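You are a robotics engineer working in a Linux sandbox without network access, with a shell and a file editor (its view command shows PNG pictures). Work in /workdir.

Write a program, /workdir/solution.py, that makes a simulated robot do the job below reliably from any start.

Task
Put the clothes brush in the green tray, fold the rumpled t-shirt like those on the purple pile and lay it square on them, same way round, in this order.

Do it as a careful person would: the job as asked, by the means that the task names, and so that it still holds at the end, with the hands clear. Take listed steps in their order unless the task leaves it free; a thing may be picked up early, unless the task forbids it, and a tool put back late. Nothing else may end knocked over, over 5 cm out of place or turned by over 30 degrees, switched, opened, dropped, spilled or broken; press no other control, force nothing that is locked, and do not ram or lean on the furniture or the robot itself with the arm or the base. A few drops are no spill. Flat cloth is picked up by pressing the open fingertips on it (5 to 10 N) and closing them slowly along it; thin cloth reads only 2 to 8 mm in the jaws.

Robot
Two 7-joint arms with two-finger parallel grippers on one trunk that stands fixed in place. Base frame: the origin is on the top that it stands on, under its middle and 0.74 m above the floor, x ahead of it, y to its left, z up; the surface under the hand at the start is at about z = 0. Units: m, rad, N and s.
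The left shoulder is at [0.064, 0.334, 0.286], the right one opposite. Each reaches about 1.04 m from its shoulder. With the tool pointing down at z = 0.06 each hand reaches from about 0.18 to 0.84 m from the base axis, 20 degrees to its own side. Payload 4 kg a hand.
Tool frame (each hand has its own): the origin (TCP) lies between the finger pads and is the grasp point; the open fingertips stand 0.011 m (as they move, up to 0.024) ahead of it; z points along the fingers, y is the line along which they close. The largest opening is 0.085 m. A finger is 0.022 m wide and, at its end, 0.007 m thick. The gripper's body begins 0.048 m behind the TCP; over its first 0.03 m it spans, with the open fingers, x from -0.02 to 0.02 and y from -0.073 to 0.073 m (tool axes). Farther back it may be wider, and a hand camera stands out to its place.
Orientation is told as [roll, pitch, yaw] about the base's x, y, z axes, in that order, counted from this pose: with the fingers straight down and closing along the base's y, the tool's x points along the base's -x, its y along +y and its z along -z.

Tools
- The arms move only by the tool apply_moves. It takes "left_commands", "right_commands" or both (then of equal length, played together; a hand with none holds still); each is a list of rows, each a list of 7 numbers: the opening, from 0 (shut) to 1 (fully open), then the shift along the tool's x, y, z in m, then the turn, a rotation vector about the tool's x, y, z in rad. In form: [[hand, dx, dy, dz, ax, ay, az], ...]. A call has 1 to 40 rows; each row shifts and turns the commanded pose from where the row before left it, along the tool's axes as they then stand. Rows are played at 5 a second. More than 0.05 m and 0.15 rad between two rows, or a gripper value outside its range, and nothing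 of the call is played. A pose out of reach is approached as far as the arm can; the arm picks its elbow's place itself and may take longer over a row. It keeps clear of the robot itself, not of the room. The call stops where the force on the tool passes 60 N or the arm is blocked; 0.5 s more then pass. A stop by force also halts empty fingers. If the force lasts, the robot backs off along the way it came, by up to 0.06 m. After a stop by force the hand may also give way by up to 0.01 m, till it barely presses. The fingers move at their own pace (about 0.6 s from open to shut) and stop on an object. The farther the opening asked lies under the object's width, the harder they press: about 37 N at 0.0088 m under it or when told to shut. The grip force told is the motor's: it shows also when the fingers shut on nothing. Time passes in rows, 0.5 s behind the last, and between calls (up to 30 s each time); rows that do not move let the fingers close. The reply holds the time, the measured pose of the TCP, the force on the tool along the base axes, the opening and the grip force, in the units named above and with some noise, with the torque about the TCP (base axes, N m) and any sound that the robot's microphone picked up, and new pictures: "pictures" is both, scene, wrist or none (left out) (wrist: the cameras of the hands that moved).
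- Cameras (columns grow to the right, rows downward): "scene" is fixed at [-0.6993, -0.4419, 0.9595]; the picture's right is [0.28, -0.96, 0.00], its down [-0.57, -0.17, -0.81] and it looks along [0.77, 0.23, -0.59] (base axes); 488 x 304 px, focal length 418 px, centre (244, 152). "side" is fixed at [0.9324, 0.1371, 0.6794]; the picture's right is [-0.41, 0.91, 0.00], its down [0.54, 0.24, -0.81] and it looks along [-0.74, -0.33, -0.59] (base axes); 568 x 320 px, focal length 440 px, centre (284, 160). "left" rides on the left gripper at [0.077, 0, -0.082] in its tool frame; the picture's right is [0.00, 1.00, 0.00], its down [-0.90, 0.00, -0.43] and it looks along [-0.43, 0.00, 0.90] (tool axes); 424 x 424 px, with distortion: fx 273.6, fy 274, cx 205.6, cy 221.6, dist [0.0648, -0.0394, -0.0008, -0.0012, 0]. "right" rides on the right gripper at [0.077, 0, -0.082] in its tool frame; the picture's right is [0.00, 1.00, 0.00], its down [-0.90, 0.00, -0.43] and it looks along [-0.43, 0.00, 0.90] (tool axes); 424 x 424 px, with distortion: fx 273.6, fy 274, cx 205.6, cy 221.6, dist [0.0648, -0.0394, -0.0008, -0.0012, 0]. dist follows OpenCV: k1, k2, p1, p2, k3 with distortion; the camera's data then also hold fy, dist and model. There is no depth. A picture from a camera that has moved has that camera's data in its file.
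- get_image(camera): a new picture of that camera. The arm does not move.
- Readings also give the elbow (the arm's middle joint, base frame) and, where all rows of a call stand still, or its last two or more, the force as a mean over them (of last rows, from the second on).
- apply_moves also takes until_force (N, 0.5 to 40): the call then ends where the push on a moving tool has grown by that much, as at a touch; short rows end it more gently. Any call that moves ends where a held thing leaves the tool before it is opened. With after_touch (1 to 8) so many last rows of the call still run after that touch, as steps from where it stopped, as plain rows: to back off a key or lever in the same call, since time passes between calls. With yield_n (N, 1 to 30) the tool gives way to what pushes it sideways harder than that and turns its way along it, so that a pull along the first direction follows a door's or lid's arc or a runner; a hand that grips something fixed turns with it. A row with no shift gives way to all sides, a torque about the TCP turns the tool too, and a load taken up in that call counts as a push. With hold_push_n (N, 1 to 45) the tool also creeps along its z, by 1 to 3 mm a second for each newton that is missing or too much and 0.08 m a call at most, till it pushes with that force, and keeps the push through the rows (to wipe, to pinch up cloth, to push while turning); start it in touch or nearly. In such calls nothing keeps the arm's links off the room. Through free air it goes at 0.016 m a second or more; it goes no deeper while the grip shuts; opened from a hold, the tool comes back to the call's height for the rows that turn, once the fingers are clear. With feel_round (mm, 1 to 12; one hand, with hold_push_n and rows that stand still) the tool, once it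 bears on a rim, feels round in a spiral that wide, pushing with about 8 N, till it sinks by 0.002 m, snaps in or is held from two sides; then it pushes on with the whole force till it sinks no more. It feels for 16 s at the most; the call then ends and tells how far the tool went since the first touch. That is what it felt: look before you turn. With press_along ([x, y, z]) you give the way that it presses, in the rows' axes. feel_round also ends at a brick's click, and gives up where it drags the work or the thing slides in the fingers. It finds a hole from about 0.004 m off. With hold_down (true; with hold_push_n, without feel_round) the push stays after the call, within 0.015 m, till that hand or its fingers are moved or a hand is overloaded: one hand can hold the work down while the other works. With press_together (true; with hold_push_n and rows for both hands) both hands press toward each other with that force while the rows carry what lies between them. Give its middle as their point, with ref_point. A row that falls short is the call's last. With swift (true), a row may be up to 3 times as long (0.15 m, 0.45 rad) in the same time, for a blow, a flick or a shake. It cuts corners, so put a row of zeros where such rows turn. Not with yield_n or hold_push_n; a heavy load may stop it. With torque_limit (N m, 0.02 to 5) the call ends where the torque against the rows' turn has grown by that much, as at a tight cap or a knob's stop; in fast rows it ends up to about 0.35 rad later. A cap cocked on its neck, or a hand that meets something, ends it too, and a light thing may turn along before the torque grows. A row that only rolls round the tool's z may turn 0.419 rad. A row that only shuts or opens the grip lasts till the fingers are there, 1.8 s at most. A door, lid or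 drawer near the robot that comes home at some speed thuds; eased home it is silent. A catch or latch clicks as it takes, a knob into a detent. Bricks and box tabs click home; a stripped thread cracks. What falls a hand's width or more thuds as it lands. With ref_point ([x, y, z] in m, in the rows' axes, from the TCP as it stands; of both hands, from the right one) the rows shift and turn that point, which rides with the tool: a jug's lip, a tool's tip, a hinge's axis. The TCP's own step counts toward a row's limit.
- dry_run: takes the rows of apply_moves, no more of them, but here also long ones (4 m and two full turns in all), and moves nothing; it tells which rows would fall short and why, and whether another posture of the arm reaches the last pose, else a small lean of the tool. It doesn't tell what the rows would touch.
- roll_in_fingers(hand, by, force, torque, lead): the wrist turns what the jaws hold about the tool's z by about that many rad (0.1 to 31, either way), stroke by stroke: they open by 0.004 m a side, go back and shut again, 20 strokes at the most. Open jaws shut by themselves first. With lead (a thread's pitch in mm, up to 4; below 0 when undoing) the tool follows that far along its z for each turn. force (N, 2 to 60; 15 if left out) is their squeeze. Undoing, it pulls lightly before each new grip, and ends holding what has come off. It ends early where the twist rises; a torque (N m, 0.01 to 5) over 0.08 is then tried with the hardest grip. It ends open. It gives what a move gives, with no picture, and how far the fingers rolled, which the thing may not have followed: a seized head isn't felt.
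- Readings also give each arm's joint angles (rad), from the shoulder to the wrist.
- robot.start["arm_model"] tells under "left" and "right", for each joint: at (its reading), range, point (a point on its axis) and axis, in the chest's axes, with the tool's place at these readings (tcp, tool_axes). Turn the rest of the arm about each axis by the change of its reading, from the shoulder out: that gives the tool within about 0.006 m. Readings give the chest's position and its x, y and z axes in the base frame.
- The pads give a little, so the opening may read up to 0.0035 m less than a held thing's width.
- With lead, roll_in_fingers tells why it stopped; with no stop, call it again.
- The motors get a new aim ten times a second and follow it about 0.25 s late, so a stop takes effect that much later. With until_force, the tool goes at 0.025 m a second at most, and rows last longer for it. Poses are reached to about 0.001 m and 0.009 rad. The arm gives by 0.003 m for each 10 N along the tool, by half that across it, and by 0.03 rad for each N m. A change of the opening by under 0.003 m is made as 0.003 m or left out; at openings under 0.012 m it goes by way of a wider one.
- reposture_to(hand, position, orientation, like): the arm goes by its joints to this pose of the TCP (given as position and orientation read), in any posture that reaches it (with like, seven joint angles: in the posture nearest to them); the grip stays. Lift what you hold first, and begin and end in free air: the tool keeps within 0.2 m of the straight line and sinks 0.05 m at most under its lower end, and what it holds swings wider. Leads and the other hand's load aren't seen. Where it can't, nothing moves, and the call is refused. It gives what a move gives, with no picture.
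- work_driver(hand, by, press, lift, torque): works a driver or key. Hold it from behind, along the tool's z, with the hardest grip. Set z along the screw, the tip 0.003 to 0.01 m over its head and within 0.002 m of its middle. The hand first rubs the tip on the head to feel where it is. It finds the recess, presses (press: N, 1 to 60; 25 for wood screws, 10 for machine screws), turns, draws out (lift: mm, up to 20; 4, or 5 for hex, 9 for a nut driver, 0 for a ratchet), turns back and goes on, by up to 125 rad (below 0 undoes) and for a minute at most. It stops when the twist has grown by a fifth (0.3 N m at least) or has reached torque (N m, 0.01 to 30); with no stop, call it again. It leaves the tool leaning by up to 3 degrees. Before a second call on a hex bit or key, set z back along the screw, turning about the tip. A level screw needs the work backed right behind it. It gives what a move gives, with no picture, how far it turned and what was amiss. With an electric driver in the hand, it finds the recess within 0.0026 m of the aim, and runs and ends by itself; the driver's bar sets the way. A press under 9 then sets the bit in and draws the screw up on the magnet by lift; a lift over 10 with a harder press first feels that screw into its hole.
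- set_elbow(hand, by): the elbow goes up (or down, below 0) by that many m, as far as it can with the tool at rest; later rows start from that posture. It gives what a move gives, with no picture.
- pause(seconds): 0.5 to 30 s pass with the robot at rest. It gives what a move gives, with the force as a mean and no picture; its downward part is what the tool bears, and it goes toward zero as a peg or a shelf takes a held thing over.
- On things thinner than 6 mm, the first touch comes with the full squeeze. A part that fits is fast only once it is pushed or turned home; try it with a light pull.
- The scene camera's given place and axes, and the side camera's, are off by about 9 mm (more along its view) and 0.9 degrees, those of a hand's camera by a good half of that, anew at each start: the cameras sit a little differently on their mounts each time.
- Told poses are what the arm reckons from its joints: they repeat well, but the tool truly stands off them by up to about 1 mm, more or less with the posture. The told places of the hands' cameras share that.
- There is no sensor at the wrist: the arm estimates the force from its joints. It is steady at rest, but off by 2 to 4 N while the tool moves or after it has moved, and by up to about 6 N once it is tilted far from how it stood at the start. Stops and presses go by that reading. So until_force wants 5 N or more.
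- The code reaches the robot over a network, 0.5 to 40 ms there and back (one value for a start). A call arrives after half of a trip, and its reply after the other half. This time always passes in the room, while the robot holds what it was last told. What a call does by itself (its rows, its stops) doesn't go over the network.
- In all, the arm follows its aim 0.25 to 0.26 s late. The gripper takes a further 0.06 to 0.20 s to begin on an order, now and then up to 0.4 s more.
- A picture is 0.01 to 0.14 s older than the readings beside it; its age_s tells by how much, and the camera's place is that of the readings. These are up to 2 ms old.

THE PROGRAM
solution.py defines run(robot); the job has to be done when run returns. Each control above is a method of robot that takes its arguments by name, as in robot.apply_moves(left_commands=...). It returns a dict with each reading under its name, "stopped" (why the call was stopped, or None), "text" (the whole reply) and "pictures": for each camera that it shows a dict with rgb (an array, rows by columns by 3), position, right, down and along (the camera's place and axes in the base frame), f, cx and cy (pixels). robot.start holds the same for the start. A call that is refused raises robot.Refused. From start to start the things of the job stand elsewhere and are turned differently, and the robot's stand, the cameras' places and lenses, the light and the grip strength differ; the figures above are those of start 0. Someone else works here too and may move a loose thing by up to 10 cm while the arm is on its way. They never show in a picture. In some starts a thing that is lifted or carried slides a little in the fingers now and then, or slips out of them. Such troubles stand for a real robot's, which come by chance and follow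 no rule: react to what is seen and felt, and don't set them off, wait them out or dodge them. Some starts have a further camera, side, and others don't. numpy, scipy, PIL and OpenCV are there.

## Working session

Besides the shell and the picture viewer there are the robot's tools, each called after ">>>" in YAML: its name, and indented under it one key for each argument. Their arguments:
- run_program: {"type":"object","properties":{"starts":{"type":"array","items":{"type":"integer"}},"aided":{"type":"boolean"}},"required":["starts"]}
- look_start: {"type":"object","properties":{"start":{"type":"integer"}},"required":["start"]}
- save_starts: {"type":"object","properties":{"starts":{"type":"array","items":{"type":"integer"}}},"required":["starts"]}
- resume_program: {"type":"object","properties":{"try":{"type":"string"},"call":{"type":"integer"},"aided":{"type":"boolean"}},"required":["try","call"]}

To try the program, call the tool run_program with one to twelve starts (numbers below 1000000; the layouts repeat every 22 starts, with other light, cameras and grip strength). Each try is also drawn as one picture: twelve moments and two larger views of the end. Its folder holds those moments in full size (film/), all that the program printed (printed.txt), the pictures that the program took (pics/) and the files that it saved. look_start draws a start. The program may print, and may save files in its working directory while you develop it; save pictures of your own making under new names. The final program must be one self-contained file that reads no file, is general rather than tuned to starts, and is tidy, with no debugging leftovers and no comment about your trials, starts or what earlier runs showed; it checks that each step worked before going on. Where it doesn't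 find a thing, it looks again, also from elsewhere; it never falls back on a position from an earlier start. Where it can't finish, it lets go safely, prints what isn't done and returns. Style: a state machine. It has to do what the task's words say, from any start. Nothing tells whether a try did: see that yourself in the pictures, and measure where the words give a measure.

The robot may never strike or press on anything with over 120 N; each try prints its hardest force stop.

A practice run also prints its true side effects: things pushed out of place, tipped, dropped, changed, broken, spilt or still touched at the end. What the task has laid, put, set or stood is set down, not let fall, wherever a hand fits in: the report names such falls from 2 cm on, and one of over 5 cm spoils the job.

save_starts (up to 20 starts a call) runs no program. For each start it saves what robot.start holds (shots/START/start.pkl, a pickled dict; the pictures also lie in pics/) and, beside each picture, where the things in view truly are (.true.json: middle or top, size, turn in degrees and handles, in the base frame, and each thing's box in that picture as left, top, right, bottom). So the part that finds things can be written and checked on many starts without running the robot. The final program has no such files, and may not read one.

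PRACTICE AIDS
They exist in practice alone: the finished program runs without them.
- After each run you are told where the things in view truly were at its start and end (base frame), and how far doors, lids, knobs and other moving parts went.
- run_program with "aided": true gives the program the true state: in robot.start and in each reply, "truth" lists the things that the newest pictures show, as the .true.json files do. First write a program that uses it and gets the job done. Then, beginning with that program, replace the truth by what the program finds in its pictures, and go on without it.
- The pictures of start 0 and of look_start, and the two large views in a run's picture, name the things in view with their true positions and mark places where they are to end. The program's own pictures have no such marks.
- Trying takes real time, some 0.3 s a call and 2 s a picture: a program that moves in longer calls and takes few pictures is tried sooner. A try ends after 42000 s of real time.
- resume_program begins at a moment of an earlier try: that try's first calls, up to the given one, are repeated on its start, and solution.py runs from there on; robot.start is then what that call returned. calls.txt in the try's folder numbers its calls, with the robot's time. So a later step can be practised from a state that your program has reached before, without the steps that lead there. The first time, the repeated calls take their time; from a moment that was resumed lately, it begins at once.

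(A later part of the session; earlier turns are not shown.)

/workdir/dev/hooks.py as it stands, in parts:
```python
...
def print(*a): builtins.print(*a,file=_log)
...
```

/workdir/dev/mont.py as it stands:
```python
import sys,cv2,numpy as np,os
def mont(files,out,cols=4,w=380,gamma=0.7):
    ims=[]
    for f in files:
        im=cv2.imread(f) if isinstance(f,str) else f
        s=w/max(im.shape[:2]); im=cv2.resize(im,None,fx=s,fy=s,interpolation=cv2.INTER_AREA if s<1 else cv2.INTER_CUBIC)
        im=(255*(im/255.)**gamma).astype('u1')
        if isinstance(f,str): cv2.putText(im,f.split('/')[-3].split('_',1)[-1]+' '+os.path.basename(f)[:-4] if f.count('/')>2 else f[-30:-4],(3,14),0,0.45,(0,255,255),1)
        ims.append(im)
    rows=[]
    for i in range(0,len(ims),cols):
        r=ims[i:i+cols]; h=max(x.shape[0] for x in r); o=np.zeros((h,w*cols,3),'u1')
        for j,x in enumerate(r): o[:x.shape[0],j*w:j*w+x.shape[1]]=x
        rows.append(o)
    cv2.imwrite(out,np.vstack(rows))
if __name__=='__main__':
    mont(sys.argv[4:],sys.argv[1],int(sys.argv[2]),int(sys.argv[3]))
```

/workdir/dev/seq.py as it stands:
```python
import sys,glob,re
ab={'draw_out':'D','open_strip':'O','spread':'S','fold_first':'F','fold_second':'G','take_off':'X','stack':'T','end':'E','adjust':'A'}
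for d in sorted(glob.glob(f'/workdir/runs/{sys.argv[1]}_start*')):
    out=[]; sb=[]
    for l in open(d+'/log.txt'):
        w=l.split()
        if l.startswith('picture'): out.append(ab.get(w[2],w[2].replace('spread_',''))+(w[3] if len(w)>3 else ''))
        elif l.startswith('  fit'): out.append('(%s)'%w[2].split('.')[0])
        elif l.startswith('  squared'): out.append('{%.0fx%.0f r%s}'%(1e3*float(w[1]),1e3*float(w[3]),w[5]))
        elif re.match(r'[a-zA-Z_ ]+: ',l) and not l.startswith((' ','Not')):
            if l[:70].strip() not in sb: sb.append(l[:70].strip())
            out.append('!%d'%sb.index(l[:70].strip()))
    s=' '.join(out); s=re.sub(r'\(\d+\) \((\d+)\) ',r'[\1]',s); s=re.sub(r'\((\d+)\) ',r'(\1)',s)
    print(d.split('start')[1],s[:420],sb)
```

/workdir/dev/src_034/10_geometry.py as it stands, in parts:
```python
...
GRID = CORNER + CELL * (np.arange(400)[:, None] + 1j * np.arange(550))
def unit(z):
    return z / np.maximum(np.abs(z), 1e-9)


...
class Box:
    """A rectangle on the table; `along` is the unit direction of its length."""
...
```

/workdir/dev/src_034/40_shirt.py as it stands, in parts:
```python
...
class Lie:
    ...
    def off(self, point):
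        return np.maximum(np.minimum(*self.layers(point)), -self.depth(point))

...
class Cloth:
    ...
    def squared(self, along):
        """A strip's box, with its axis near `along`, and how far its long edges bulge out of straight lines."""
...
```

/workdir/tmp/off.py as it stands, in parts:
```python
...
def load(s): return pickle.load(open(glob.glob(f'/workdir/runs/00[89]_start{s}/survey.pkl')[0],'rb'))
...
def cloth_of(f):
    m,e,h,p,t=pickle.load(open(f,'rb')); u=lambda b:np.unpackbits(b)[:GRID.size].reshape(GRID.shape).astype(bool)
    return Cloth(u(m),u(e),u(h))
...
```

```bash
cd /workdir && python3 dev/seq.py 034; for d in runs/034_start*; do echo "== $d"; grep -E "squared|forced|stack along|verdict|TRUTH (stacked|patted|off)|TRACE|neatly" $d/log.txt | cut -c1-260; done; python3 dev/mont.py tmp/a.png 6 300 runs/034_start*/p_*after.png && python3 dev/mont.py tmp/b.png 6 300 runs/034_start*/f_*after.png
```

```text
199 [35]D0.8 [26]D0.7 [26]O1.3 [6]shsh14.5 [11]hehe13.8 F5.3 G0.8 {426x143 r2/-13} T2.6 X1.0 off []
200 [32]D0.8 [23]O1.8 [4]hehe17.3 F10.6 bad !0 [11]D2.0 [28]O1.6 [4]slsl17.2 [4]hehe17.6 F10.5 bad !0 [9]D1.9 [20]O1.4 [4]shsh15.0 [10]hehe18.8 F8.2 bad !1 [3]D0.8 [23]O2.7 [12]shsh15.7 ['Spreading the shirt again: the first side fold is off', 'Spreading the shirt again: the second side cannot be reached']
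202 [31]D0.7 [18]O1.2 [8]shsh9.3 F5.1 bad !0 [3]slhe10.1 F5.5 G0.4 {431x157 r5/-3} T3.4 ['Spreading the shirt again: the first side fold is off']
203 [32]D0.9 [21]O3.2 [9]slhe16.5 [3]shsh15.0 F5.1 G0.7 {427x147 r4/-3} T3.0 X1.0 off []
205 [31]D0.9 [16]O1.8 [8]hehe12.9 !0 [7]slsl14.7 [5]hehe12.4 F4.9 G0.5 {428x159 r3/-4} bad !1 [16]D1.0 [26]D0.8 [26]O2.0 [6]hehe7.7 !0 [38]D0.9 [20]O2.1 !2 [31]D1.0 [25]D0.9 [31]O1.8 [5]slsl10.1 ['spread: the cloth is not in the fingers', 'Spreading the shirt again: the folded shirt cannot be reached', 'open_strip: the cloth is not in the fingers']
206 !0 [32]D1.1 [28]D0.8 [29]D1.0 [22]O5.0 [11]hesl16.1 [8]shsh12.1 F5.3 bad !1 [3]slhe12.8 F5.5 G0.3 {428x155 r5/-7} T3.1 ['take_brush: stopped in row 4 (left hand): the held thing left the tool', 'Spreading the shirt again: the first side fold is off']
207 [35]D0.9 [26]D1.0 [24]O4.1 [3]shsh13.4 [15]hehe11.6 !0 [35]D1.0 [29]D1.0 [24]O4.1 [9]shsh13.4 [10]hehe11.6 F5.9 G0.3 {430x165 r8/-4} T2.6 X1.0 off ['spread: the cloth is not in the fingers']
208 [31]D0.6 [30]O2.1 !0 [36]D0.6 [25]O1.9 [5]shsh13.0 [10]hesl15.9 F6.9 G0.3 {430x152 r6/-12} T3.8 ['open_strip: the cloth is not in the fingers']
209 [32]D0.8 [31]O1.6 [10]slsl17.9 [4]hehe18.4 F9.2 G0.5 {429x164 r4/-3} T2.8 X0.9 off []
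211 [31]D1.0 [26]O1.3 [6]slsl11.9 [5]hehe11.3 F8.2 G0.2 {432x166 r5/-2} T3.5 X1.0 off []
213 [31]D0.9 [33]D0.9 [21]O0.9 [6]hehe8.7 [10]hesl8.9 [7]hesl11.0 [8]shsh8.6 [14]hehe6.2 F3.3 bad !0 [6]hesl10.3 F4.0 G0.2 {434x156 r10/-4} T3.1 X0.9 off ['Spreading the shirt again: the first side fold is off']
219 [31]D0.9 [25]D0.7 [28]O1.1 [6]shsh10.3 F4.9 G0.9 {431x161 r7/-4} T3.3 X1.0 off []
== runs/034_start199
  squared 0.426 x 0.143 ragged 2/-13 turn 1.5 widths [124 138 141 142 140] print (0.083,-0.002)
  stack along -113 122 across -92 95 print (0.014,-0.016)
  verdict []
  TRUTH stacked top 0.106 open 0.27 mid (-6,5,78) neck (109,-5,64) own (63,67,69) (77,-6,69) (56,-2,70) (12,48,100) corners (-105,65,77) (-103,-73,86) (113,-83,65) (89,98,70) {}
  stack along -117 122 across -92 96 print (0.015,-0.014)
  verdict []
  TRUTH patted top 0.103 open 0.27 mid (-7,5,76) neck (111,-8,64) own (63,67,69) (78,-7,68) (58,-4,69) (12,45,91) corners (-113,66,77) (-108,-73,80) (113,-84,65) (89,99,69) {}
  TRUTH off top 0.059 open 0.23 mid (317,29,20) neck (374,34,13) own (265,148,2) (327,168,16) (307,28,32) (299,139,31) corners (269,158,2) (278,-79,17) (436,17,4) (386,156,12) {}
== runs/034_start200
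== runs/034_start202
  squared 0.431 x 0.157 ragged 5/-3 turn 1.3 widths [148 148 148 148 156] print (0.077,0.000)
  stack along -111 112 across -97 106 print (0.011,-0.014)
  verdict []
  TRUTH stacked top 0.106 open 0.26 mid (-1,5,77) neck (106,-3,64) own (84,33,71) (89,-27,73) (50,12,67) (53,52,98) corners (-104,-72,88) (102,-94,68) (96,103,83) (-105,73,78) {}
  stack along -113 116 across -97 108 print (0.012,-0.012)
  verdict []
  TRUTH patted top 0.1 open 0.27 mid (-1,5,76) neck (110,-5,64) own (84,33,71) (90,-27,72) (47,11,67) (55,52,87) corners (-108,-70,70) (103,-94,69) (96,104,74) (-107,74,74) {}
== runs/034_start203
  squared 0.427 x 0.147 ragged 4/-3 turn -1.7 widths [146 142 141 141 149] print (0.081,0.003)
  stack along -109 116 across -82 87 print (0.016,0.007)
  verdict []
  TRUTH stacked top 0.105 open 0.24 mid (-1,2,78) neck (112,12,67) own (81,25,70) (91,-23,70) (31,-50,88) (33,14,73) corners (-93,-68,85) (107,-74,77) (109,91,67) (-98,72,76) {}
  stack along -109 117 across -84 86 print (0.015,0.004)
  verdict []
  TRUTH patted top 0.101 open 0.25 mid (-2,2,76) neck (112,11,66) own (81,25,70) (91,-23,69) (30,-55,83) (31,15,71) corners (-98,-67,76) (106,-76,75) (110,89,69) (-98,72,76) {}
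  TRUTH off top 0.055 open 0.24 mid (-63,317,20) neck (-6,303,32) own (1,216,25) (-18,179,3) (41,258,24) (-41,358,28) corners (-147,389,32) (-101,195,17) (-18,179,3) (19,367,6) {}
== runs/034_start205
  squared 0.428 x 0.159 ragged 3/-4 turn 0.8 widths [156 156 158 153 158] print (0.078,-0.000)
== runs/034_start206
  squared 0.428 x 0.155 ragged 5/-7 turn 2.2 widths [154 150 147 147 147] print (0.075,-0.002)
  stack along -110 122 across -108 99 print (0.011,-0.012)
  verdict []
  TRUTH stacked top 0.103 open 0.27 mid (-7,0,77) neck (106,-28,64) own (73,42,75) (88,-29,68) (42,-1,74) (17,5,91) corners (-103,-74,89) (94,-104,67) (98,92,70) (-104,71,87) {}
  stack along -111 122 across -106 99 print (0.012,-0.014)
  verdict []
  TRUTH patted top 0.1 open 0.28 mid (-7,0,75) neck (108,-28,63) own (73,42,74) (89,-29,68) (43,-1,73) (19,6,87) corners (-109,-72,85) (102,-99,71) (99,91,71) (-109,70,83) {}
== runs/034_start207
  squared 0.430 x 0.165 ragged 8/-4 turn -2.3 widths [150 145 149 154 163] print (0.071,0.007)
The shirt does not lie neatly on the pile.
  stack along -113 116 across -95 118 print (0.006,0.005)
  verdict ['lay it on the pile']
  TRUTH stacked top 0.105 open 0.28 mid (-3,3,77) neck (109,11,64) own (80,52,72) (78,-52,65) (28,8,96) (68,-15,69) corners (-102,74,72) (-101,-77,80) (96,-85,81) (90,117,66) {}
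The shirt does not lie neatly on the pile.
  stack along -114 116 across -93 119 print (0.005,0.007)
  verdict ['lay it on the pile']
  TRUTH patted top 0.098 open 0.29 mid (-3,3,75) neck (112,13,63) own (80,53,71) (80,-51,65) (28,8,88) (68,-14,69) corners (-110,70,79) (-108,-78,72) (96,-86,79) (89,118,65) {}
  TRUTH off top 0.047 open 0.34 mid (322,94,15) neck (348,73,12) own (180,227,2) (217,127,2) (391,68,24) (287,256,1) corners (163,138,16) (376,-17,21) (431,27,31) (294,268,8) {}
== runs/034_start208
  squared 0.430 x 0.152 ragged 6/-12 turn -1.7 widths [135 145 147 145 152] print (0.073,0.002)
  forced re-pinch
  stack along -120 109 across -94 105 print (-0.001,-0.006)
  verdict []
  TRUTH stacked top 0.103 open 0.26 mid (-10,8,77) neck (95,20,64) own (90,50,64) (62,-42,81) (45,63,82) (39,-38,87) corners (-105,75,84) (-98,-68,84) (100,-69,73) (84,108,74) {}
  stack along -122 117 across -91 105 print (-0.001,-0.004)
  verdict []
  TRUTH patted top 0.098 open 0.27 mid (-10,8,75) neck (101,21,64) own (90,50,64) (69,-41,72) (44,67,83) (38,-38,78) corners (-113,72,87) (-102,-66,74) (105,-67,73) (85,107,75) {}
== runs/034_start209
  squared 0.429 x 0.164 ragged 4/-3 turn -0.4 widths [159 156 157 155 164] print (0.068,-0.000)
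  stack along -115 113 across -113 84 print (0.010,-0.010)
  verdict []
  TRUTH stacked top 0.108 open 0.27 mid (-8,-3,78) neck (106,-31,64) own (78,21,68) (75,-46,71) (38,5,78) (30,36,97) corners (-113,-70,86) (95,-110,68) (98,75,77) (-98,80,83) {}
  stack along -118 115 across -113 86 print (0.011,-0.010)
  verdict []
  TRUTH patted top 0.1 open 0.28 mid (-9,-3,76) neck (108,-30,64) own (79,19,67) (76,-48,67) (38,5,75) (30,36,91) corners (-120,-71,75) (95,-109,69) (96,79,73) (-98,80,81) {}
  TRUTH off top 0.063 open 0.24 mid (-263,307,18) neck (-263,267,17) own (-274,169,2) (-231,147,13) (-218,331,20) (-192,316,14) corners (-351,369,28) (-298,140,8) (-200,184,8) (-247,413,18) {}
== runs/034_start211
  squared 0.432 x 0.166 ragged 5/-2 turn 0.2 widths [169 160 158 153 155] print (0.082,-0.001)
  stack along -111 117 across -99 92 print (0.023,0.000)
  verdict []
  TRUTH stacked top 0.103 open 0.27 mid (-5,1,76) neck (108,-13,64) own (75,35,72) (73,-55,71) (46,-11,67) (11,42,92) corners (-102,83,81) (-108,-75,84) (104,-97,82) (89,92,62) {}
  stack along -112 116 across -99 92 print (0.023,0.000)
  verdict []
  TRUTH patted top 0.099 open 0.27 mid (-5,1,75) neck (110,-12,64) own (75,35,70) (73,-55,71) (46,-11,67) (10,43,84) corners (-107,81,87) (-108,-75,79) (105,-97,81) (88,93,61) {}
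  TRUTH off top 0.077 open 0.25 mid (301,342,22) neck (278,297,5) own (221,355,2) (160,333,2) (304,319,14) (341,320,12) corners (133,326,25) (324,228,1) (399,359,18) (198,417,2) {}
== runs/034_start213
  squared 0.434 x 0.156 ragged 10/-4 turn 1.6 widths [156 154 149 150 152] print (0.070,-0.002)
  stack along -114 116 across -109 88 print (0.008,-0.019)
  verdict []
  TRUTH stacked top 0.104 open 0.25 mid (-3,-5,79) neck (104,-10,64) own (68,14,81) (72,-42,69) (55,11,88) (41,-47,84) corners (-100,-76,79) (108,-86,82) (102,76,75) (-97,75,76) {}
  stack along -113 119 across -107 88 print (0.010,-0.018)
  verdict []
  TRUTH patted top 0.095 open 0.26 mid (-3,-5,76) neck (108,-10,64) own (71,14,73) (73,-43,65) (59,14,86) (42,-48,80) corners (-106,-75,81) (108,-86,79) (105,80,73) (-102,75,79) {}
  TRUTH off top 0.061 open 0.27 mid (8,353,19) neck (62,355,32) own (50,245,15) (-2,162,12) (105,273,10) (31,402,1) corners (-72,444,13) (-10,158,12) (118,277,8) (63,454,10) {}
== runs/034_start219
  squared 0.431 x 0.161 ragged 7/-4 turn -1.0 widths [160 157 155 152 156] print (0.077,0.007)
  stack along -113 118 across -97 100 print (0.011,0.005)
  verdict []
  TRUTH stacked top 0.106 open 0.28 mid (-3,8,77) neck (110,7,64) own (81,66,73) (79,-14,64) (67,24,72) (14,19,98) corners (-105,76,95) (-105,-73,83) (97,-102,74) (108,87,83) {}
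  stack along -116 118 across -100 99 print (0.012,0.005)
  verdict []
  TRUTH patted top 0.1 open 0.28 mid (-3,8,75) neck (111,6,64) own (83,66,70) (82,-13,64) (69,25,69) (15,17,93) corners (-108,78,79) (-106,-73,78) (96,-104,73) (110,86,80) {}
  TRUTH off top 0.056 open 0.28 mid (-135,470,20) neck (-84,424,2) own (-131,337,2) (-226,323,12) (-79,458,14) (-73,512,42) corners (-279,347,8) (-113,331,11) (-33,506,14) (-187,554,24) {}
```

View /workdir/tmp/a.png

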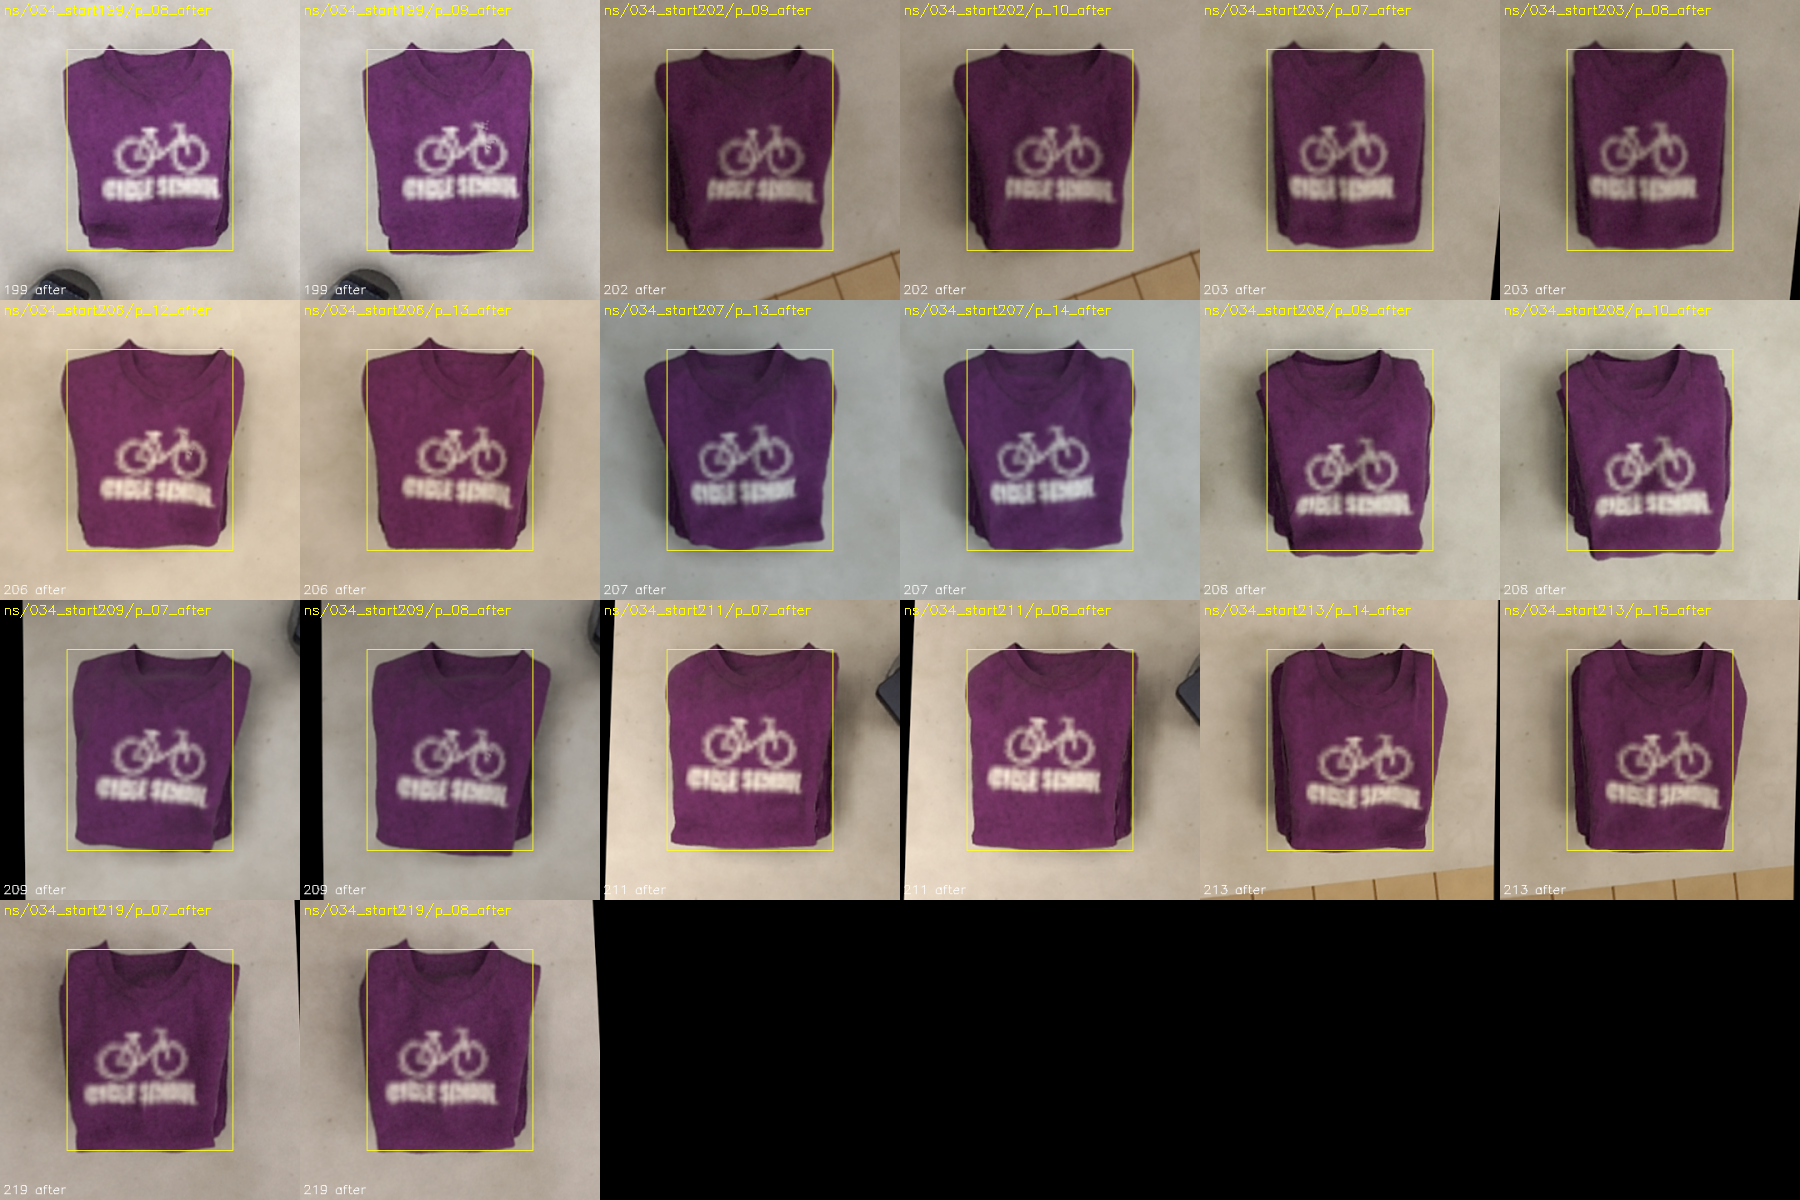

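```bash
cd /workdir
cat > tmp/t_neck.py <<'E'
exec(open('/workdir/tmp/off.py').read())
import re
def parse(l): 
    v=[complex(float(a),float(b))/1e3 for a,b,c in re.findall(r'\((-?\d+),(-?\d+),(-?\d+)\)',l)]; z=[int(c) for a,b,c in re.findall(r'\((-?\d+),(-?\d+),(-?\d+)\)',l)]; return np.array(v),z
g=lambda z:'(%4.0f,%4.0f)'%(1e3*z.real,1e3*z.imag)
for d in sorted(glob.glob('/workdir/runs/%s_start*'%sys.argv[1])):
    L=open(d+'/log.txt').read().split('\n'); last=None
    for l in L:
        if 'TRUTH shirt' in l: last=l
        if re.match(r'picture \d+ stack',l):
            n=int(l.split()[1]); f=d+'/m_%02d.pkl'%n; c=cloth_of(f); pile=Box(**pickle.load(open(f,'rb'))[3]); v,z=parse(last); v=pile.centre+pile.along*v
            box,_=c.squared(unit(v[1]-v[0])); o=(v-box.centre)/box.along
            print(d[-3:],'strip neck',g(o[1]),'hem',g(o[2]),g(o[3]),'sleeves',g(o[4]),z[4],g(o[5]),z[5],'corners',*map(g,o[6:]),'top',last.split()[3],'print %.0f'%(1e3*((GRID[c.emblem]-box.centre)/box.along).imag.mean()))
        if 'TRUTH patted' in l:
            o,z=parse(l); print('    final neck',g(o[1]),'hem',g(o[2]),g(o[3]),'sleeves',g(o[4]),z[4],g(o[5]),z[5],'corners',*map(g,o[6:]))
E
python3 tmp/t_neck.py 034; for s in 199 203 207 209 211 213 219; do echo $s; grep -A3 -E "TRUTH (stacked|off)" runs/034_start$s/log.txt | grep -E "TRUTH pile" | tr '\n' ' '; echo; done; for d in runs/034_start*; do grep -H -E "folded (True|False)|picture .* bad" $d/log.txt | cut -c15-160; done; python3 dev/mont.py tmp/a.png 6 300 $(for d in runs/034_start*; do for n in $(grep -E "picture .* bad" $d/log.txt | cut -d' ' -f2); do printf "$d/d_%02d.png $d/d_%02d.png " $((n-1)) $n; done; done)
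```

```text
199 strip neck ( 206, -16) hem (-197,   9) (-207,   7) sleeves ( 134, -47) 1 ( 102,  26) 21 corners (-215, -66) ( 225, -52) ( 205,  65) (-212,  51) top 0.032 print -2
    final neck ( 111,  -8) hem (  63,  67) (  78,  -7) sleeves (  58,  -4) 69 (  12,  45) 91 corners (-113,  66) (-108, -73) ( 113, -84) (  89,  99)
202 strip neck ( 212,   0) hem (-201,  -2) (-206,   6) sleeves ( 127,  -4) 11 ( 128,  59) 20 corners (-206, -75) ( 210, -79) ( 212,  75) (-206,  69) top 0.031 print 0
    final neck ( 110,  -5) hem (  84,  33) (  90, -27) sleeves (  47,  11) 67 (  55,  52) 87 corners (-108, -70) ( 103, -94) (  96, 104) (-107,  74)
203 strip neck ( 206,  11) hem (-212,   7) (-209,   8) sleeves ( 110, -44) 16 ( 117,  21) 5 corners (-207, -68) ( 200, -66) ( 212,  73) (-209,  78) top 0.032 print 3
    final neck ( 112,  11) hem (  81,  25) (  91, -23) sleeves (  30, -55) 83 (  31,  15) 71 corners ( -98, -67) ( 106, -76) ( 110,  89) ( -98,  72)
206 strip neck ( 206,  -6) hem (-203,  11) (-219,  -2) sleeves ( 116, -35) 5 (  74,   5) 29 corners (-219, -80) ( 209, -75) ( 198,  70) (-214,  76) top 0.035 print -2
    final neck ( 108, -28) hem (  73,  42) (  89, -29) sleeves (  43,  -1) 73 (  19,   6) 87 corners (-109, -72) ( 102, -99) (  99,  91) (-109,  70)
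207 strip neck ( 213,   1) hem (-199,   2) (-201, -13) sleeves ( 106,  -9) 28 ( 137,  12) 1 corners (-208,  76) (-202, -79) ( 192, -82) ( 204,  83) top 0.035 print 7
    final neck ( 112,  13) hem (  80,  53) (  80, -51) sleeves (  28,   8) 88 (  68, -14) 69 corners (-110,  70) (-108, -78) (  96, -86) (  89, 118)
208 strip neck ( 202,  10) hem (-211,   2) (-164,  26) sleeves ( 128,  67) 5 ( 115,  -3) 1 corners (-210, -52) ( 198, -69) ( 202,  79) (-216,  81) top 0.034 print 2
    final neck ( 101,  21) hem (  90,  50) (  69, -41) sleeves (  44,  67) 83 (  38, -38) 78 corners (-113,  72) (-102, -66) ( 105, -67) (  85, 107)
209 strip neck ( 210,  -2) hem (-211,  12) (-203,  -7) sleeves ( 127,  -9) 1 ( 108,  47) 22 corners (-205,  76) (-210, -80) ( 208, -82) ( 209,  64) top 0.034 print -0
    final neck ( 108, -30) hem (  79,  19) (  76, -48) sleeves (  38,   5) 75 (  30,  36) 91 corners (-120, -71) (  95,-109) (  96,  79) ( -98,  80)
211 strip neck ( 210,  -5) hem (-200,  19) (-204, -22) sleeves ( 123, -21) 1 ( 100,  45) 16 corners (-215, -73) ( 210, -75) ( 202,  79) (-201,  89) top 0.032 print -1
    final neck ( 110, -12) hem (  75,  35) (  73, -55) sleeves (  46, -11) 67 (  10,  43) 84 corners (-107,  81) (-108, -75) ( 105, -97) (  88,  93)
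213 strip neck ( 213,  -4) hem (-195,   1) (-174, -33) sleeves ( 109,  13) 5 ( 123, -26) 11 corners (-209,  81) (-214, -76) ( 214, -74) ( 210,  74) top 0.026 print -2
    final neck ( 108, -10) hem (  71,  14) (  73, -43) sleeves (  59,  14) 86 (  42, -48) 80 corners (-106, -75) ( 108, -86) ( 105,  80) (-102,  75)
219 strip neck ( 205,  23) hem (-207,  24) (-206,  -6) sleeves ( 137,  16) 11 (  73,  39) 31 corners (-209, -74) ( 203, -72) ( 207,  82) (-210,  82) top 0.038 print 7
    final neck ( 111,   6) hem (  83,  66) (  82, -13) sleeves (  69,  25) 69 (  15,  17) 93 corners (-108,  78) (-106, -73) (  96,-104) ( 110,  86)
199
  TRUTH pile [0.242, -0.006, 0.052] -63.0   TRUTH pile [0.248, -0.015, 0.031] -61.0   TRUTH pile [0.25, -0.007, 0.01] -64.0   TRUTH pile [0.242, -0.006, 0.052] -63.0   TRUTH pile [0.248, -0.015, 0.031] -61.0   TRUTH pile [0.25, -0.007, 0.01] -64.0 
203
  TRUTH pile [0.551, 0.422, 0.052] 42.0   TRUTH pile [0.555, 0.43, 0.031] 43.0   TRUTH pile [0.549, 0.431, 0.01] 40.0   TRUTH pile [0.551, 0.422, 0.052] 42.0   TRUTH pile [0.555, 0.43, 0.031] 43.0   TRUTH pile [0.549, 0.431, 0.01] 40.0 
207
  TRUTH pile [0.578, 0.373, 0.052] 52.0   TRUTH pile [0.575, 0.378, 0.031] 53.0   TRUTH pile [0.568, 0.378, 0.01] 50.0   TRUTH pile [0.579, 0.373, 0.052] 52.0   TRUTH pile [0.575, 0.378, 0.031] 53.0   TRUTH pile [0.568, 0.378, 0.01] 50.0 
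209
  TRUTH pile [0.249, -0.108, 0.052] 119.0   TRUTH pile [0.241, -0.1, 0.031] 120.0   TRUTH pile [0.24, -0.109, 0.01] 117.0   TRUTH pile [0.249, -0.108, 0.052] 119.0   TRUTH pile [0.241, -0.1, 0.031] 120.0   TRUTH pile [0.24, -0.109, 0.01] 117.0 
211
  TRUTH pile [0.217, -0.062, 0.052] 142.0   TRUTH pile [0.212, -0.066, 0.031] 143.0   TRUTH pile [0.213, -0.073, 0.01] 141.0   TRUTH pile [0.217, -0.062, 0.052] 142.0   TRUTH pile [0.212, -0.066, 0.031] 143.0   TRUTH pile [0.213, -0.073, 0.01] 141.0 
213
  TRUTH pile [0.687, 0.389, 0.052] 38.0   TRUTH pile [0.694, 0.399, 0.031] 39.0   TRUTH pile [0.688, 0.401, 0.01] 36.0   TRUTH pile [0.687, 0.389, 0.052] 38.0   TRUTH pile [0.694, 0.399, 0.031] 39.0   TRUTH pile [0.688, 0.401, 0.01] 36.0 
219
  TRUTH pile [0.514, 0.494, 0.052] 51.0   TRUTH pile [0.511, 0.499, 0.031] 52.0   TRUTH pile [0.504, 0.499, 0.01] 50.0   TRUTH pile [0.515, 0.494, 0.052] 51.0   TRUTH pile [0.511, 0.499, 0.031] 52.0   TRUTH pile [0.504, 0.499, 0.01] 50.0 
199/log.txt:  folded True -1 [59 63 68 73 78] [155 159 153 244 200] y -10 422 print (0.009,0.283)
200/log.txt:picture 5 bad
200/log.txt:picture 11 bad
200/log.txt:  folded True 1 [78 71 72 79 85] [154 156 157 227 195] y -7 428 print (0.001,0.276)
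200/log.txt:picture 17 bad
202/log.txt:picture 5 bad
202/log.txt:  folded True -1 [84 82 79 80 84] [156 156 155 225 201] y -7 426 print (-0.004,0.284)
203/log.txt:  folded True 1 [74 75 77 84 94] [153 156 157 227 197] y -9 426 print (-0.002,0.283)
205/log.txt:  folded True -1 [72 74 78 82 91] [155 157 156 229 220] y -7 431 print (-0.005,0.284)
205/log.txt:picture 8 bad
206/log.txt:picture 8 bad
206/log.txt:  folded True -1 [69 75 77 85 93] [157 157 157 219 203] y -12 429 print (-0.004,0.280)
207/log.txt:  folded True 1 [70 68 75 82 83] [154 158 159 220 204] y -6 426 print (-0.002,0.272)
208/log.txt:  folded True 1 [54 60 67 79 88] [158 156 157 227 219] y -14 431 print (0.000,0.279)
209/log.txt:  folded True -1 [90 85 86 86 85] [152 157 157 228 188] y -5 426 print (-0.008,0.276)
211/log.txt:  folded True -1 [72 78 79 82 86] [156 157 157 226 206] y -10 427 print (-0.005,0.286)
213/log.txt:picture 10 bad
213/log.txt:  folded True 1 [85 78 72 72 76] [151 158 156 221 193] y -5 429 print (0.002,0.281)
219/log.txt:  folded True -1 [78 67 66 68 65] [158 156 157 230 215] y -3 431 print (0.006,0.289)
```

View /workdir/tmp/a.png

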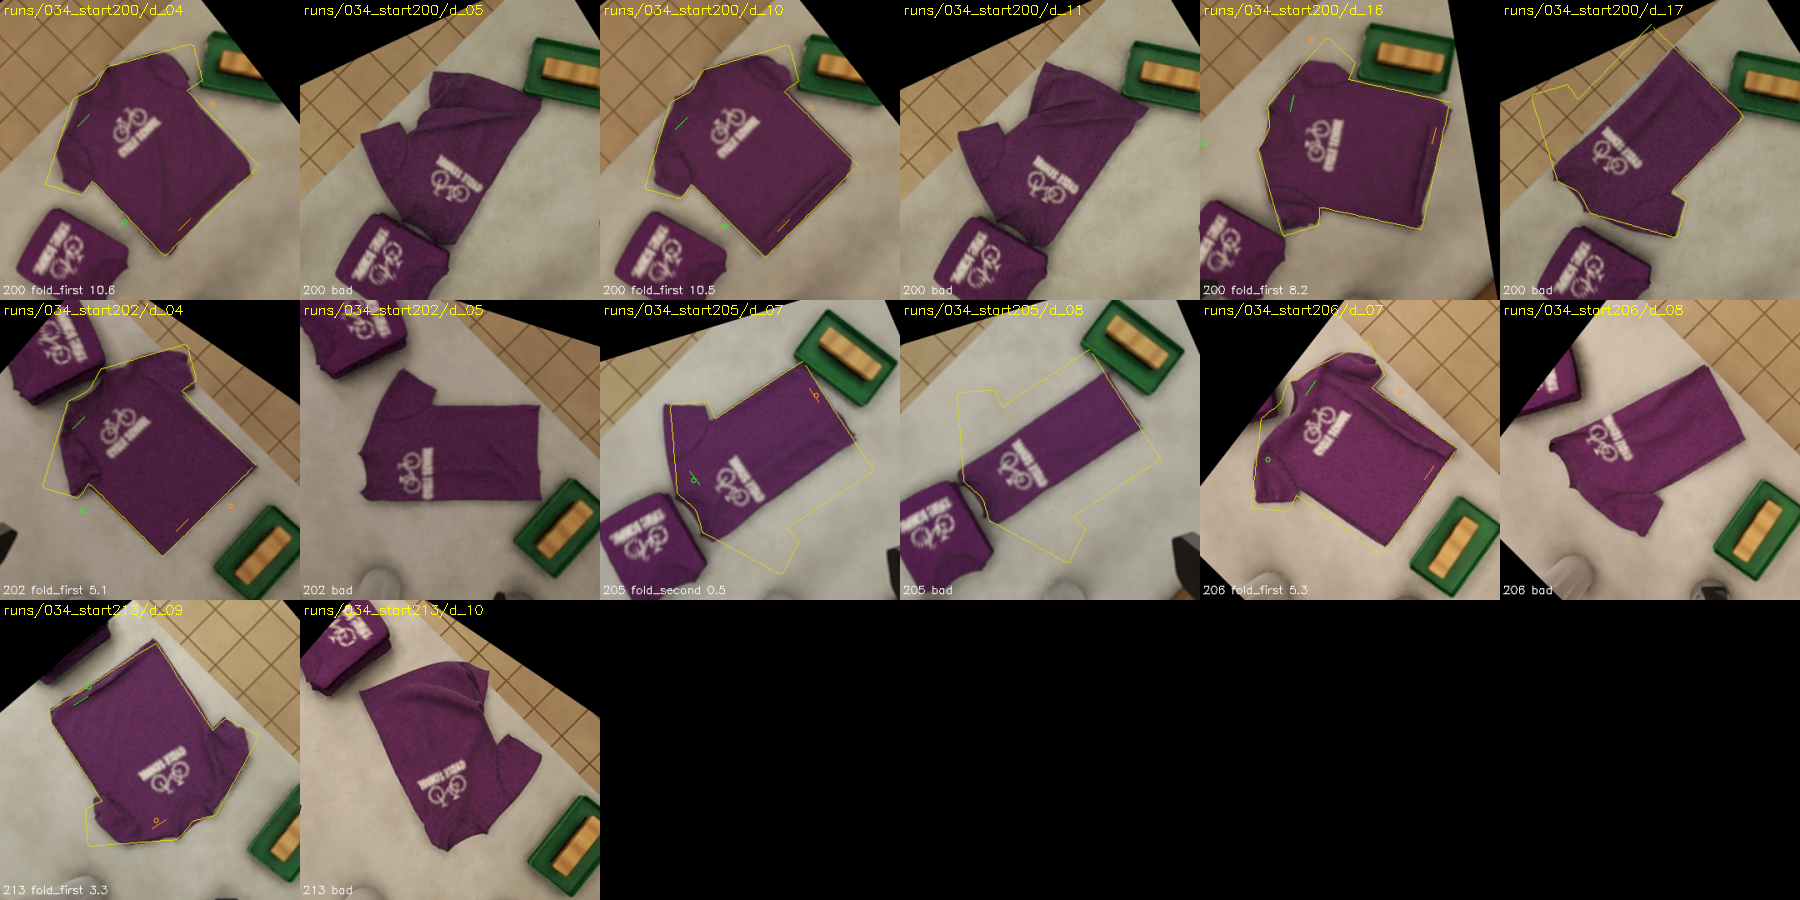

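```bash
cd /workdir && cat > tmp/t_fw.py <<'E'
import re,glob,sys
for d in sorted(glob.glob('/workdir/runs/%s_start*'%sys.argv[1])):
    B=open(d+'/log.txt').read().split('\n== ')
    prev=''
    for i,b in enumerate(B):
        m=re.search(r'picture \d+ (\w+)',b)
        if b.startswith(sys.argv[2]) and m:
            rows=[l for l in b.split('\n') if re.search(r' n\d+ ',l)]
            W=[re.findall(r' w([\d.]+)',l) for l in rows]; W=['/'.join(w) for w in W if w and min(map(float,w))<15]
            F=[re.findall(r'F\[\S+ \S+ (\S+)\]',l) for l in rows][2:4]
            print(d[14:],prev,' '.join(W),F,'BAD' if i+1<len(B) and 'bad' in B[i+1] else '','LOST' if 'not in the f' in b or 'left the' in b else '')
        if m: prev=m.group(1)
E
python3 tmp/t_fw.py '03[234]' fold_first; python3 tmp/t_fw.py '03[34]' fold_second
```

```text
032_start155 spread_hehe 3.5/3.5 3.3/3.3 3.3/3.3 [['6', '3'], ['5', '3']]  
032_start156 spread_slhe 3.7/5.2 3.3/3.3 3.3/3.3 [['4', '5'], ['5', '5']]  
032_start158 spread_hehe 3.1/3.1 3.1/3.1 3.1/3.1 [['5', '3'], ['6', '1']]  
032_start159 spread_shsh 6.0/6.5 3.6/3.6 3.6/3.6 [['3', '5'], ['3', '4']]  
032_start160 spread_hehe 7.1/3.6 4.0/3.2 4.0/3.2 4.0/3.2 [['5', '5'], ['2', '4']]  
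032_start160 spread_shsh 3.6/3.2 2.7/3.2 2.7/2.7 2.7/2.7 [['2', '5'], ['2', '4']]  
032_start161 spread_hesl 3.2/3.6 3.2/3.6 3.2/3.6 [['4', '4'], ['3', '3']]  
032_start162 spread_hehe 5.3/3.1 1.9/3.1 1.9/3.1 1.9/3.1 [['8', '4'], ['9', '2']]  
032_start163 spread_hehe 7.3/3.6 4.0/3.3 3.6/3.3 [['8', '6'], ['7', '5']]  
032_start164 spread_hehe 5.7/6.1 2.3/3.6 2.3/3.6 [['7', '7'], ['6', '7']]  
032_start165 spread_hehe 2.7/4.0 2.7/3.6 2.7/3.6 [['4', '2'], ['2', '3']]  
032_start166 spread_hehe 4.0/6.8 3.2/4.4 3.2 3.2 [['3', '6'], ['0', '6']]  
032_start175 spread_hehe 6.5/3.7 3.1/3.7 3.1/3.7 [['5', '3'], ['5', '3']]  
033_start176 spread_hehe 3.7/5.9 3.7/3.7 3.7/3.7 [['3', '6'], ['3', '5']]  
033_start182 spread_hehe 4.1/3.2 3.5/3.2 3.5/3.2 3.5/3.2 [['4', '7'], ['3', '6']]  
033_start188 spread_hesl 3.2/3.6 2.9/3.6 2.9/3.6 [['1', '6'], ['-0', '4']]  
033_start189 spread_hehe 3.2/2.4 3.2/2.4 3.2/2.4 3.2/2.4 [['-0', '4'], ['3', '3']]  
033_start190 spread_hehe 2.6/6.1 2.6/3.5 2.6/3.2 [['6', '5'], ['7', '7']]  
033_start190 spread_hehe 2.9/4.8 2.9/3.2 2.9/3.2 [['9', '6'], ['7', '5']] BAD 
033_start190 bad 5.1/2.6 3.5/1.9 3.5/1.9 [['4', '6'], ['5', '4']] BAD 
033_start190 spread_hehe 8.0/5.1 3.2/3.5 3.2/3.5 [['9', '6'], ['11', '6']]  
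033_start191 spread_shsh 3.5/3.5 3.5/3.2 3.5/3.2 [['5', '5'], ['6', '3']]  
033_start192 spread_hehe 3.2/3.2 3.2/2.8 3.2/2.8 [['3', '4'], ['3', '3']]  
033_start193 spread_shsh 3.6/3.2 3.6/3.2 3.6/3.2 [['4', '4'], ['5', '4']]  
033_start194 spread_hehe 4.0/3.7 4.0/3.7 4.0/3.7 [['6', '6'], ['4', '3']] BAD 
033_start194 bad 3.7/5.9 3.7/3.1 3.7/3.1 [['4', '6'], ['6', '4']]  
033_start195 spread_shsh 3.3/3.3 3.3/2.7 3.3/2.7 [['7', '1'], ['3', '1']]  
033_start196 spread_hehe 3.5/5.3 3.5/3.5 3.5/3.5 [['6', '6'], ['4', '5']]  
034_start199 spread_hehe 2.4/3.6 2.4/3.6 2.4/3.6 [['2', '4'], ['-1', '2']]  
034_start200 spread_hehe 5.2/2.0 5.2/2.0 5.2/2.0 [['6', '7'], ['5', '5']] BAD 
034_start200 spread_hehe 4.3/2.3 4.1/2.3 4.1/2.3 [['5', '5'], ['3', '5']] BAD 
034_start200 spread_hehe 3.5/3.2 3.5/2.9 3.5/2.9 [['4', '7'], ['4', '6']]  
034_start202 spread_shsh 3.6/3.6 3.6/3.2 3.6/2.7 [['6', '4'], ['5', '4']] BAD 
034_start202 spread_slhe 3.6/3.2 3.6/3.2 3.6/3.2 [['6', '3'], ['5', '2']]  
034_start203 spread_shsh 3.6/5.3 3.2/3.6 3.6/3.6 [['5', '5'], ['3', '5']]  
034_start205 spread_hehe 3.6/3.6 3.2/3.2 3.2/3.2 [['3', '2'], ['4', '4']]  
034_start206 spread_shsh 3.6/3.6 3.2/3.6 3.2/3.6 [['4', '8'], ['4', '6']] BAD 
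034_start206 spread_slhe 3.6/3.2 3.2/3.2 3.2/3.2 [['5', '5'], ['5', '4']]  
034_start207 spread_hehe 3.2/3.2 3.2/3.2 2.8/3.2 [['9', '2'], ['6', '4']]  
034_start208 spread_hesl 4.4/5.3 2.9/3.3 2.9/3.3 [['4', '5'], ['5', '4']]  
034_start209 spread_hehe 3.2/3.6 2.8/3.2 2.8/3.2 2.4/3.2 [['3', '4'], ['3', '3']]  
034_start211 spread_hehe 4.0/3.2 3.6/3.2 3.6/3.2 3.6/3.2 [['4', '6'], ['4', '3']]  
034_start213 spread_hehe 2.3/6.3 2.3/3.3 2.3/3.3 [['5', '4'], ['4', '3']] BAD 
034_start213 spread_hesl 5.9/5.9 3.3/5.6 3.3/5.6 [['8', '6'], ['5', '4']]  
034_start219 spread_shsh 3.6/3.2 3.2/3.2 3.2/3.2 [['5', '6'], ['3', '5']]  
033_start176 fold_first 3.7/5.9 3.7/3.7 [['3', '5'], ['2', '4']]  
033_start182 fold_first 3.2/3.2 3.2/3.2 [['6', '6'], ['4', '4']]  
033_start188 fold_first 3.2/3.6 3.2/3.6 [['3', '6'], ['4', '7']]  
033_start189 fold_first 3.6/2.7 3.6/2.7 [['4', '5'], ['2', '4']]  
033_start190 fold_first 2.6/5.8 2.6/3.5 [['3', '5'], ['4', '6']]  
033_start190 fold_first 5.1/5.8 4.8/3.5 [['5', '6'], ['4', '6']]  
033_start191 fold_first 3.2/4.5 3.2/4.5 [['6', '6'], ['5', '7']]  
033_start192 fold_first 3.2/3.2 3.2/3.2 [['4', '5'], ['2', '2']]  
033_start193 fold_first 3.2/2.9 3.2/2.9 [['4', '3'], ['6', '4']]  
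033_start194 fold_first 5.3/4.0 3.7/4.0 [['6', '6'], ['5', '5']]  
033_start195 fold_first 6.3/3.6 6.0/3.6 [['7', '4'], ['7', '2']]  
033_start196 fold_first 7.3/3.5 3.5/3.5 [['7', '5'], ['6', '3']]  
034_start199 fold_first 3.6/4.4 3.6/4.4 [['3', '4'], ['2', '3']]  
034_start200 fold_first  []  
034_start202 fold_first 3.6/3.6 3.6/3.6 [['10', '4'], ['10', '4']]  
034_start203 fold_first 3.2/3.2 3.2/3.2 [['4', '5'], ['3', '4']]  
034_start205 fold_first 3.6/3.6 3.6/3.6 [['4', '5'], ['2', '3']]  
034_start206 fold_first 5.6/3.2 3.6/3.2 [['5', '6'], ['4', '3']]  
034_start207 fold_first 3.6/4.8 3.6/3.2 [['6', '5'], ['5', '4']]  
034_start208 fold_first 6.8/6.4 3.5/3.5 [['6', '6'], ['4', '4']]  
034_start209 fold_first 3.2/3.6 3.2/3.6 [['2', '4'], ['0', '3']]  
034_start211 fold_first 3.6/3.6 3.6/3.6 [['4', '5'], ['4', '3']]  
034_start213 fold_first 2.6/3.6 2.6/3.6 [['4', '6'], ['2', '5']]  
034_start219 fold_first 3.2/3.2 3.2/3.2 [['3', '4'], ['4', '4']]  
```

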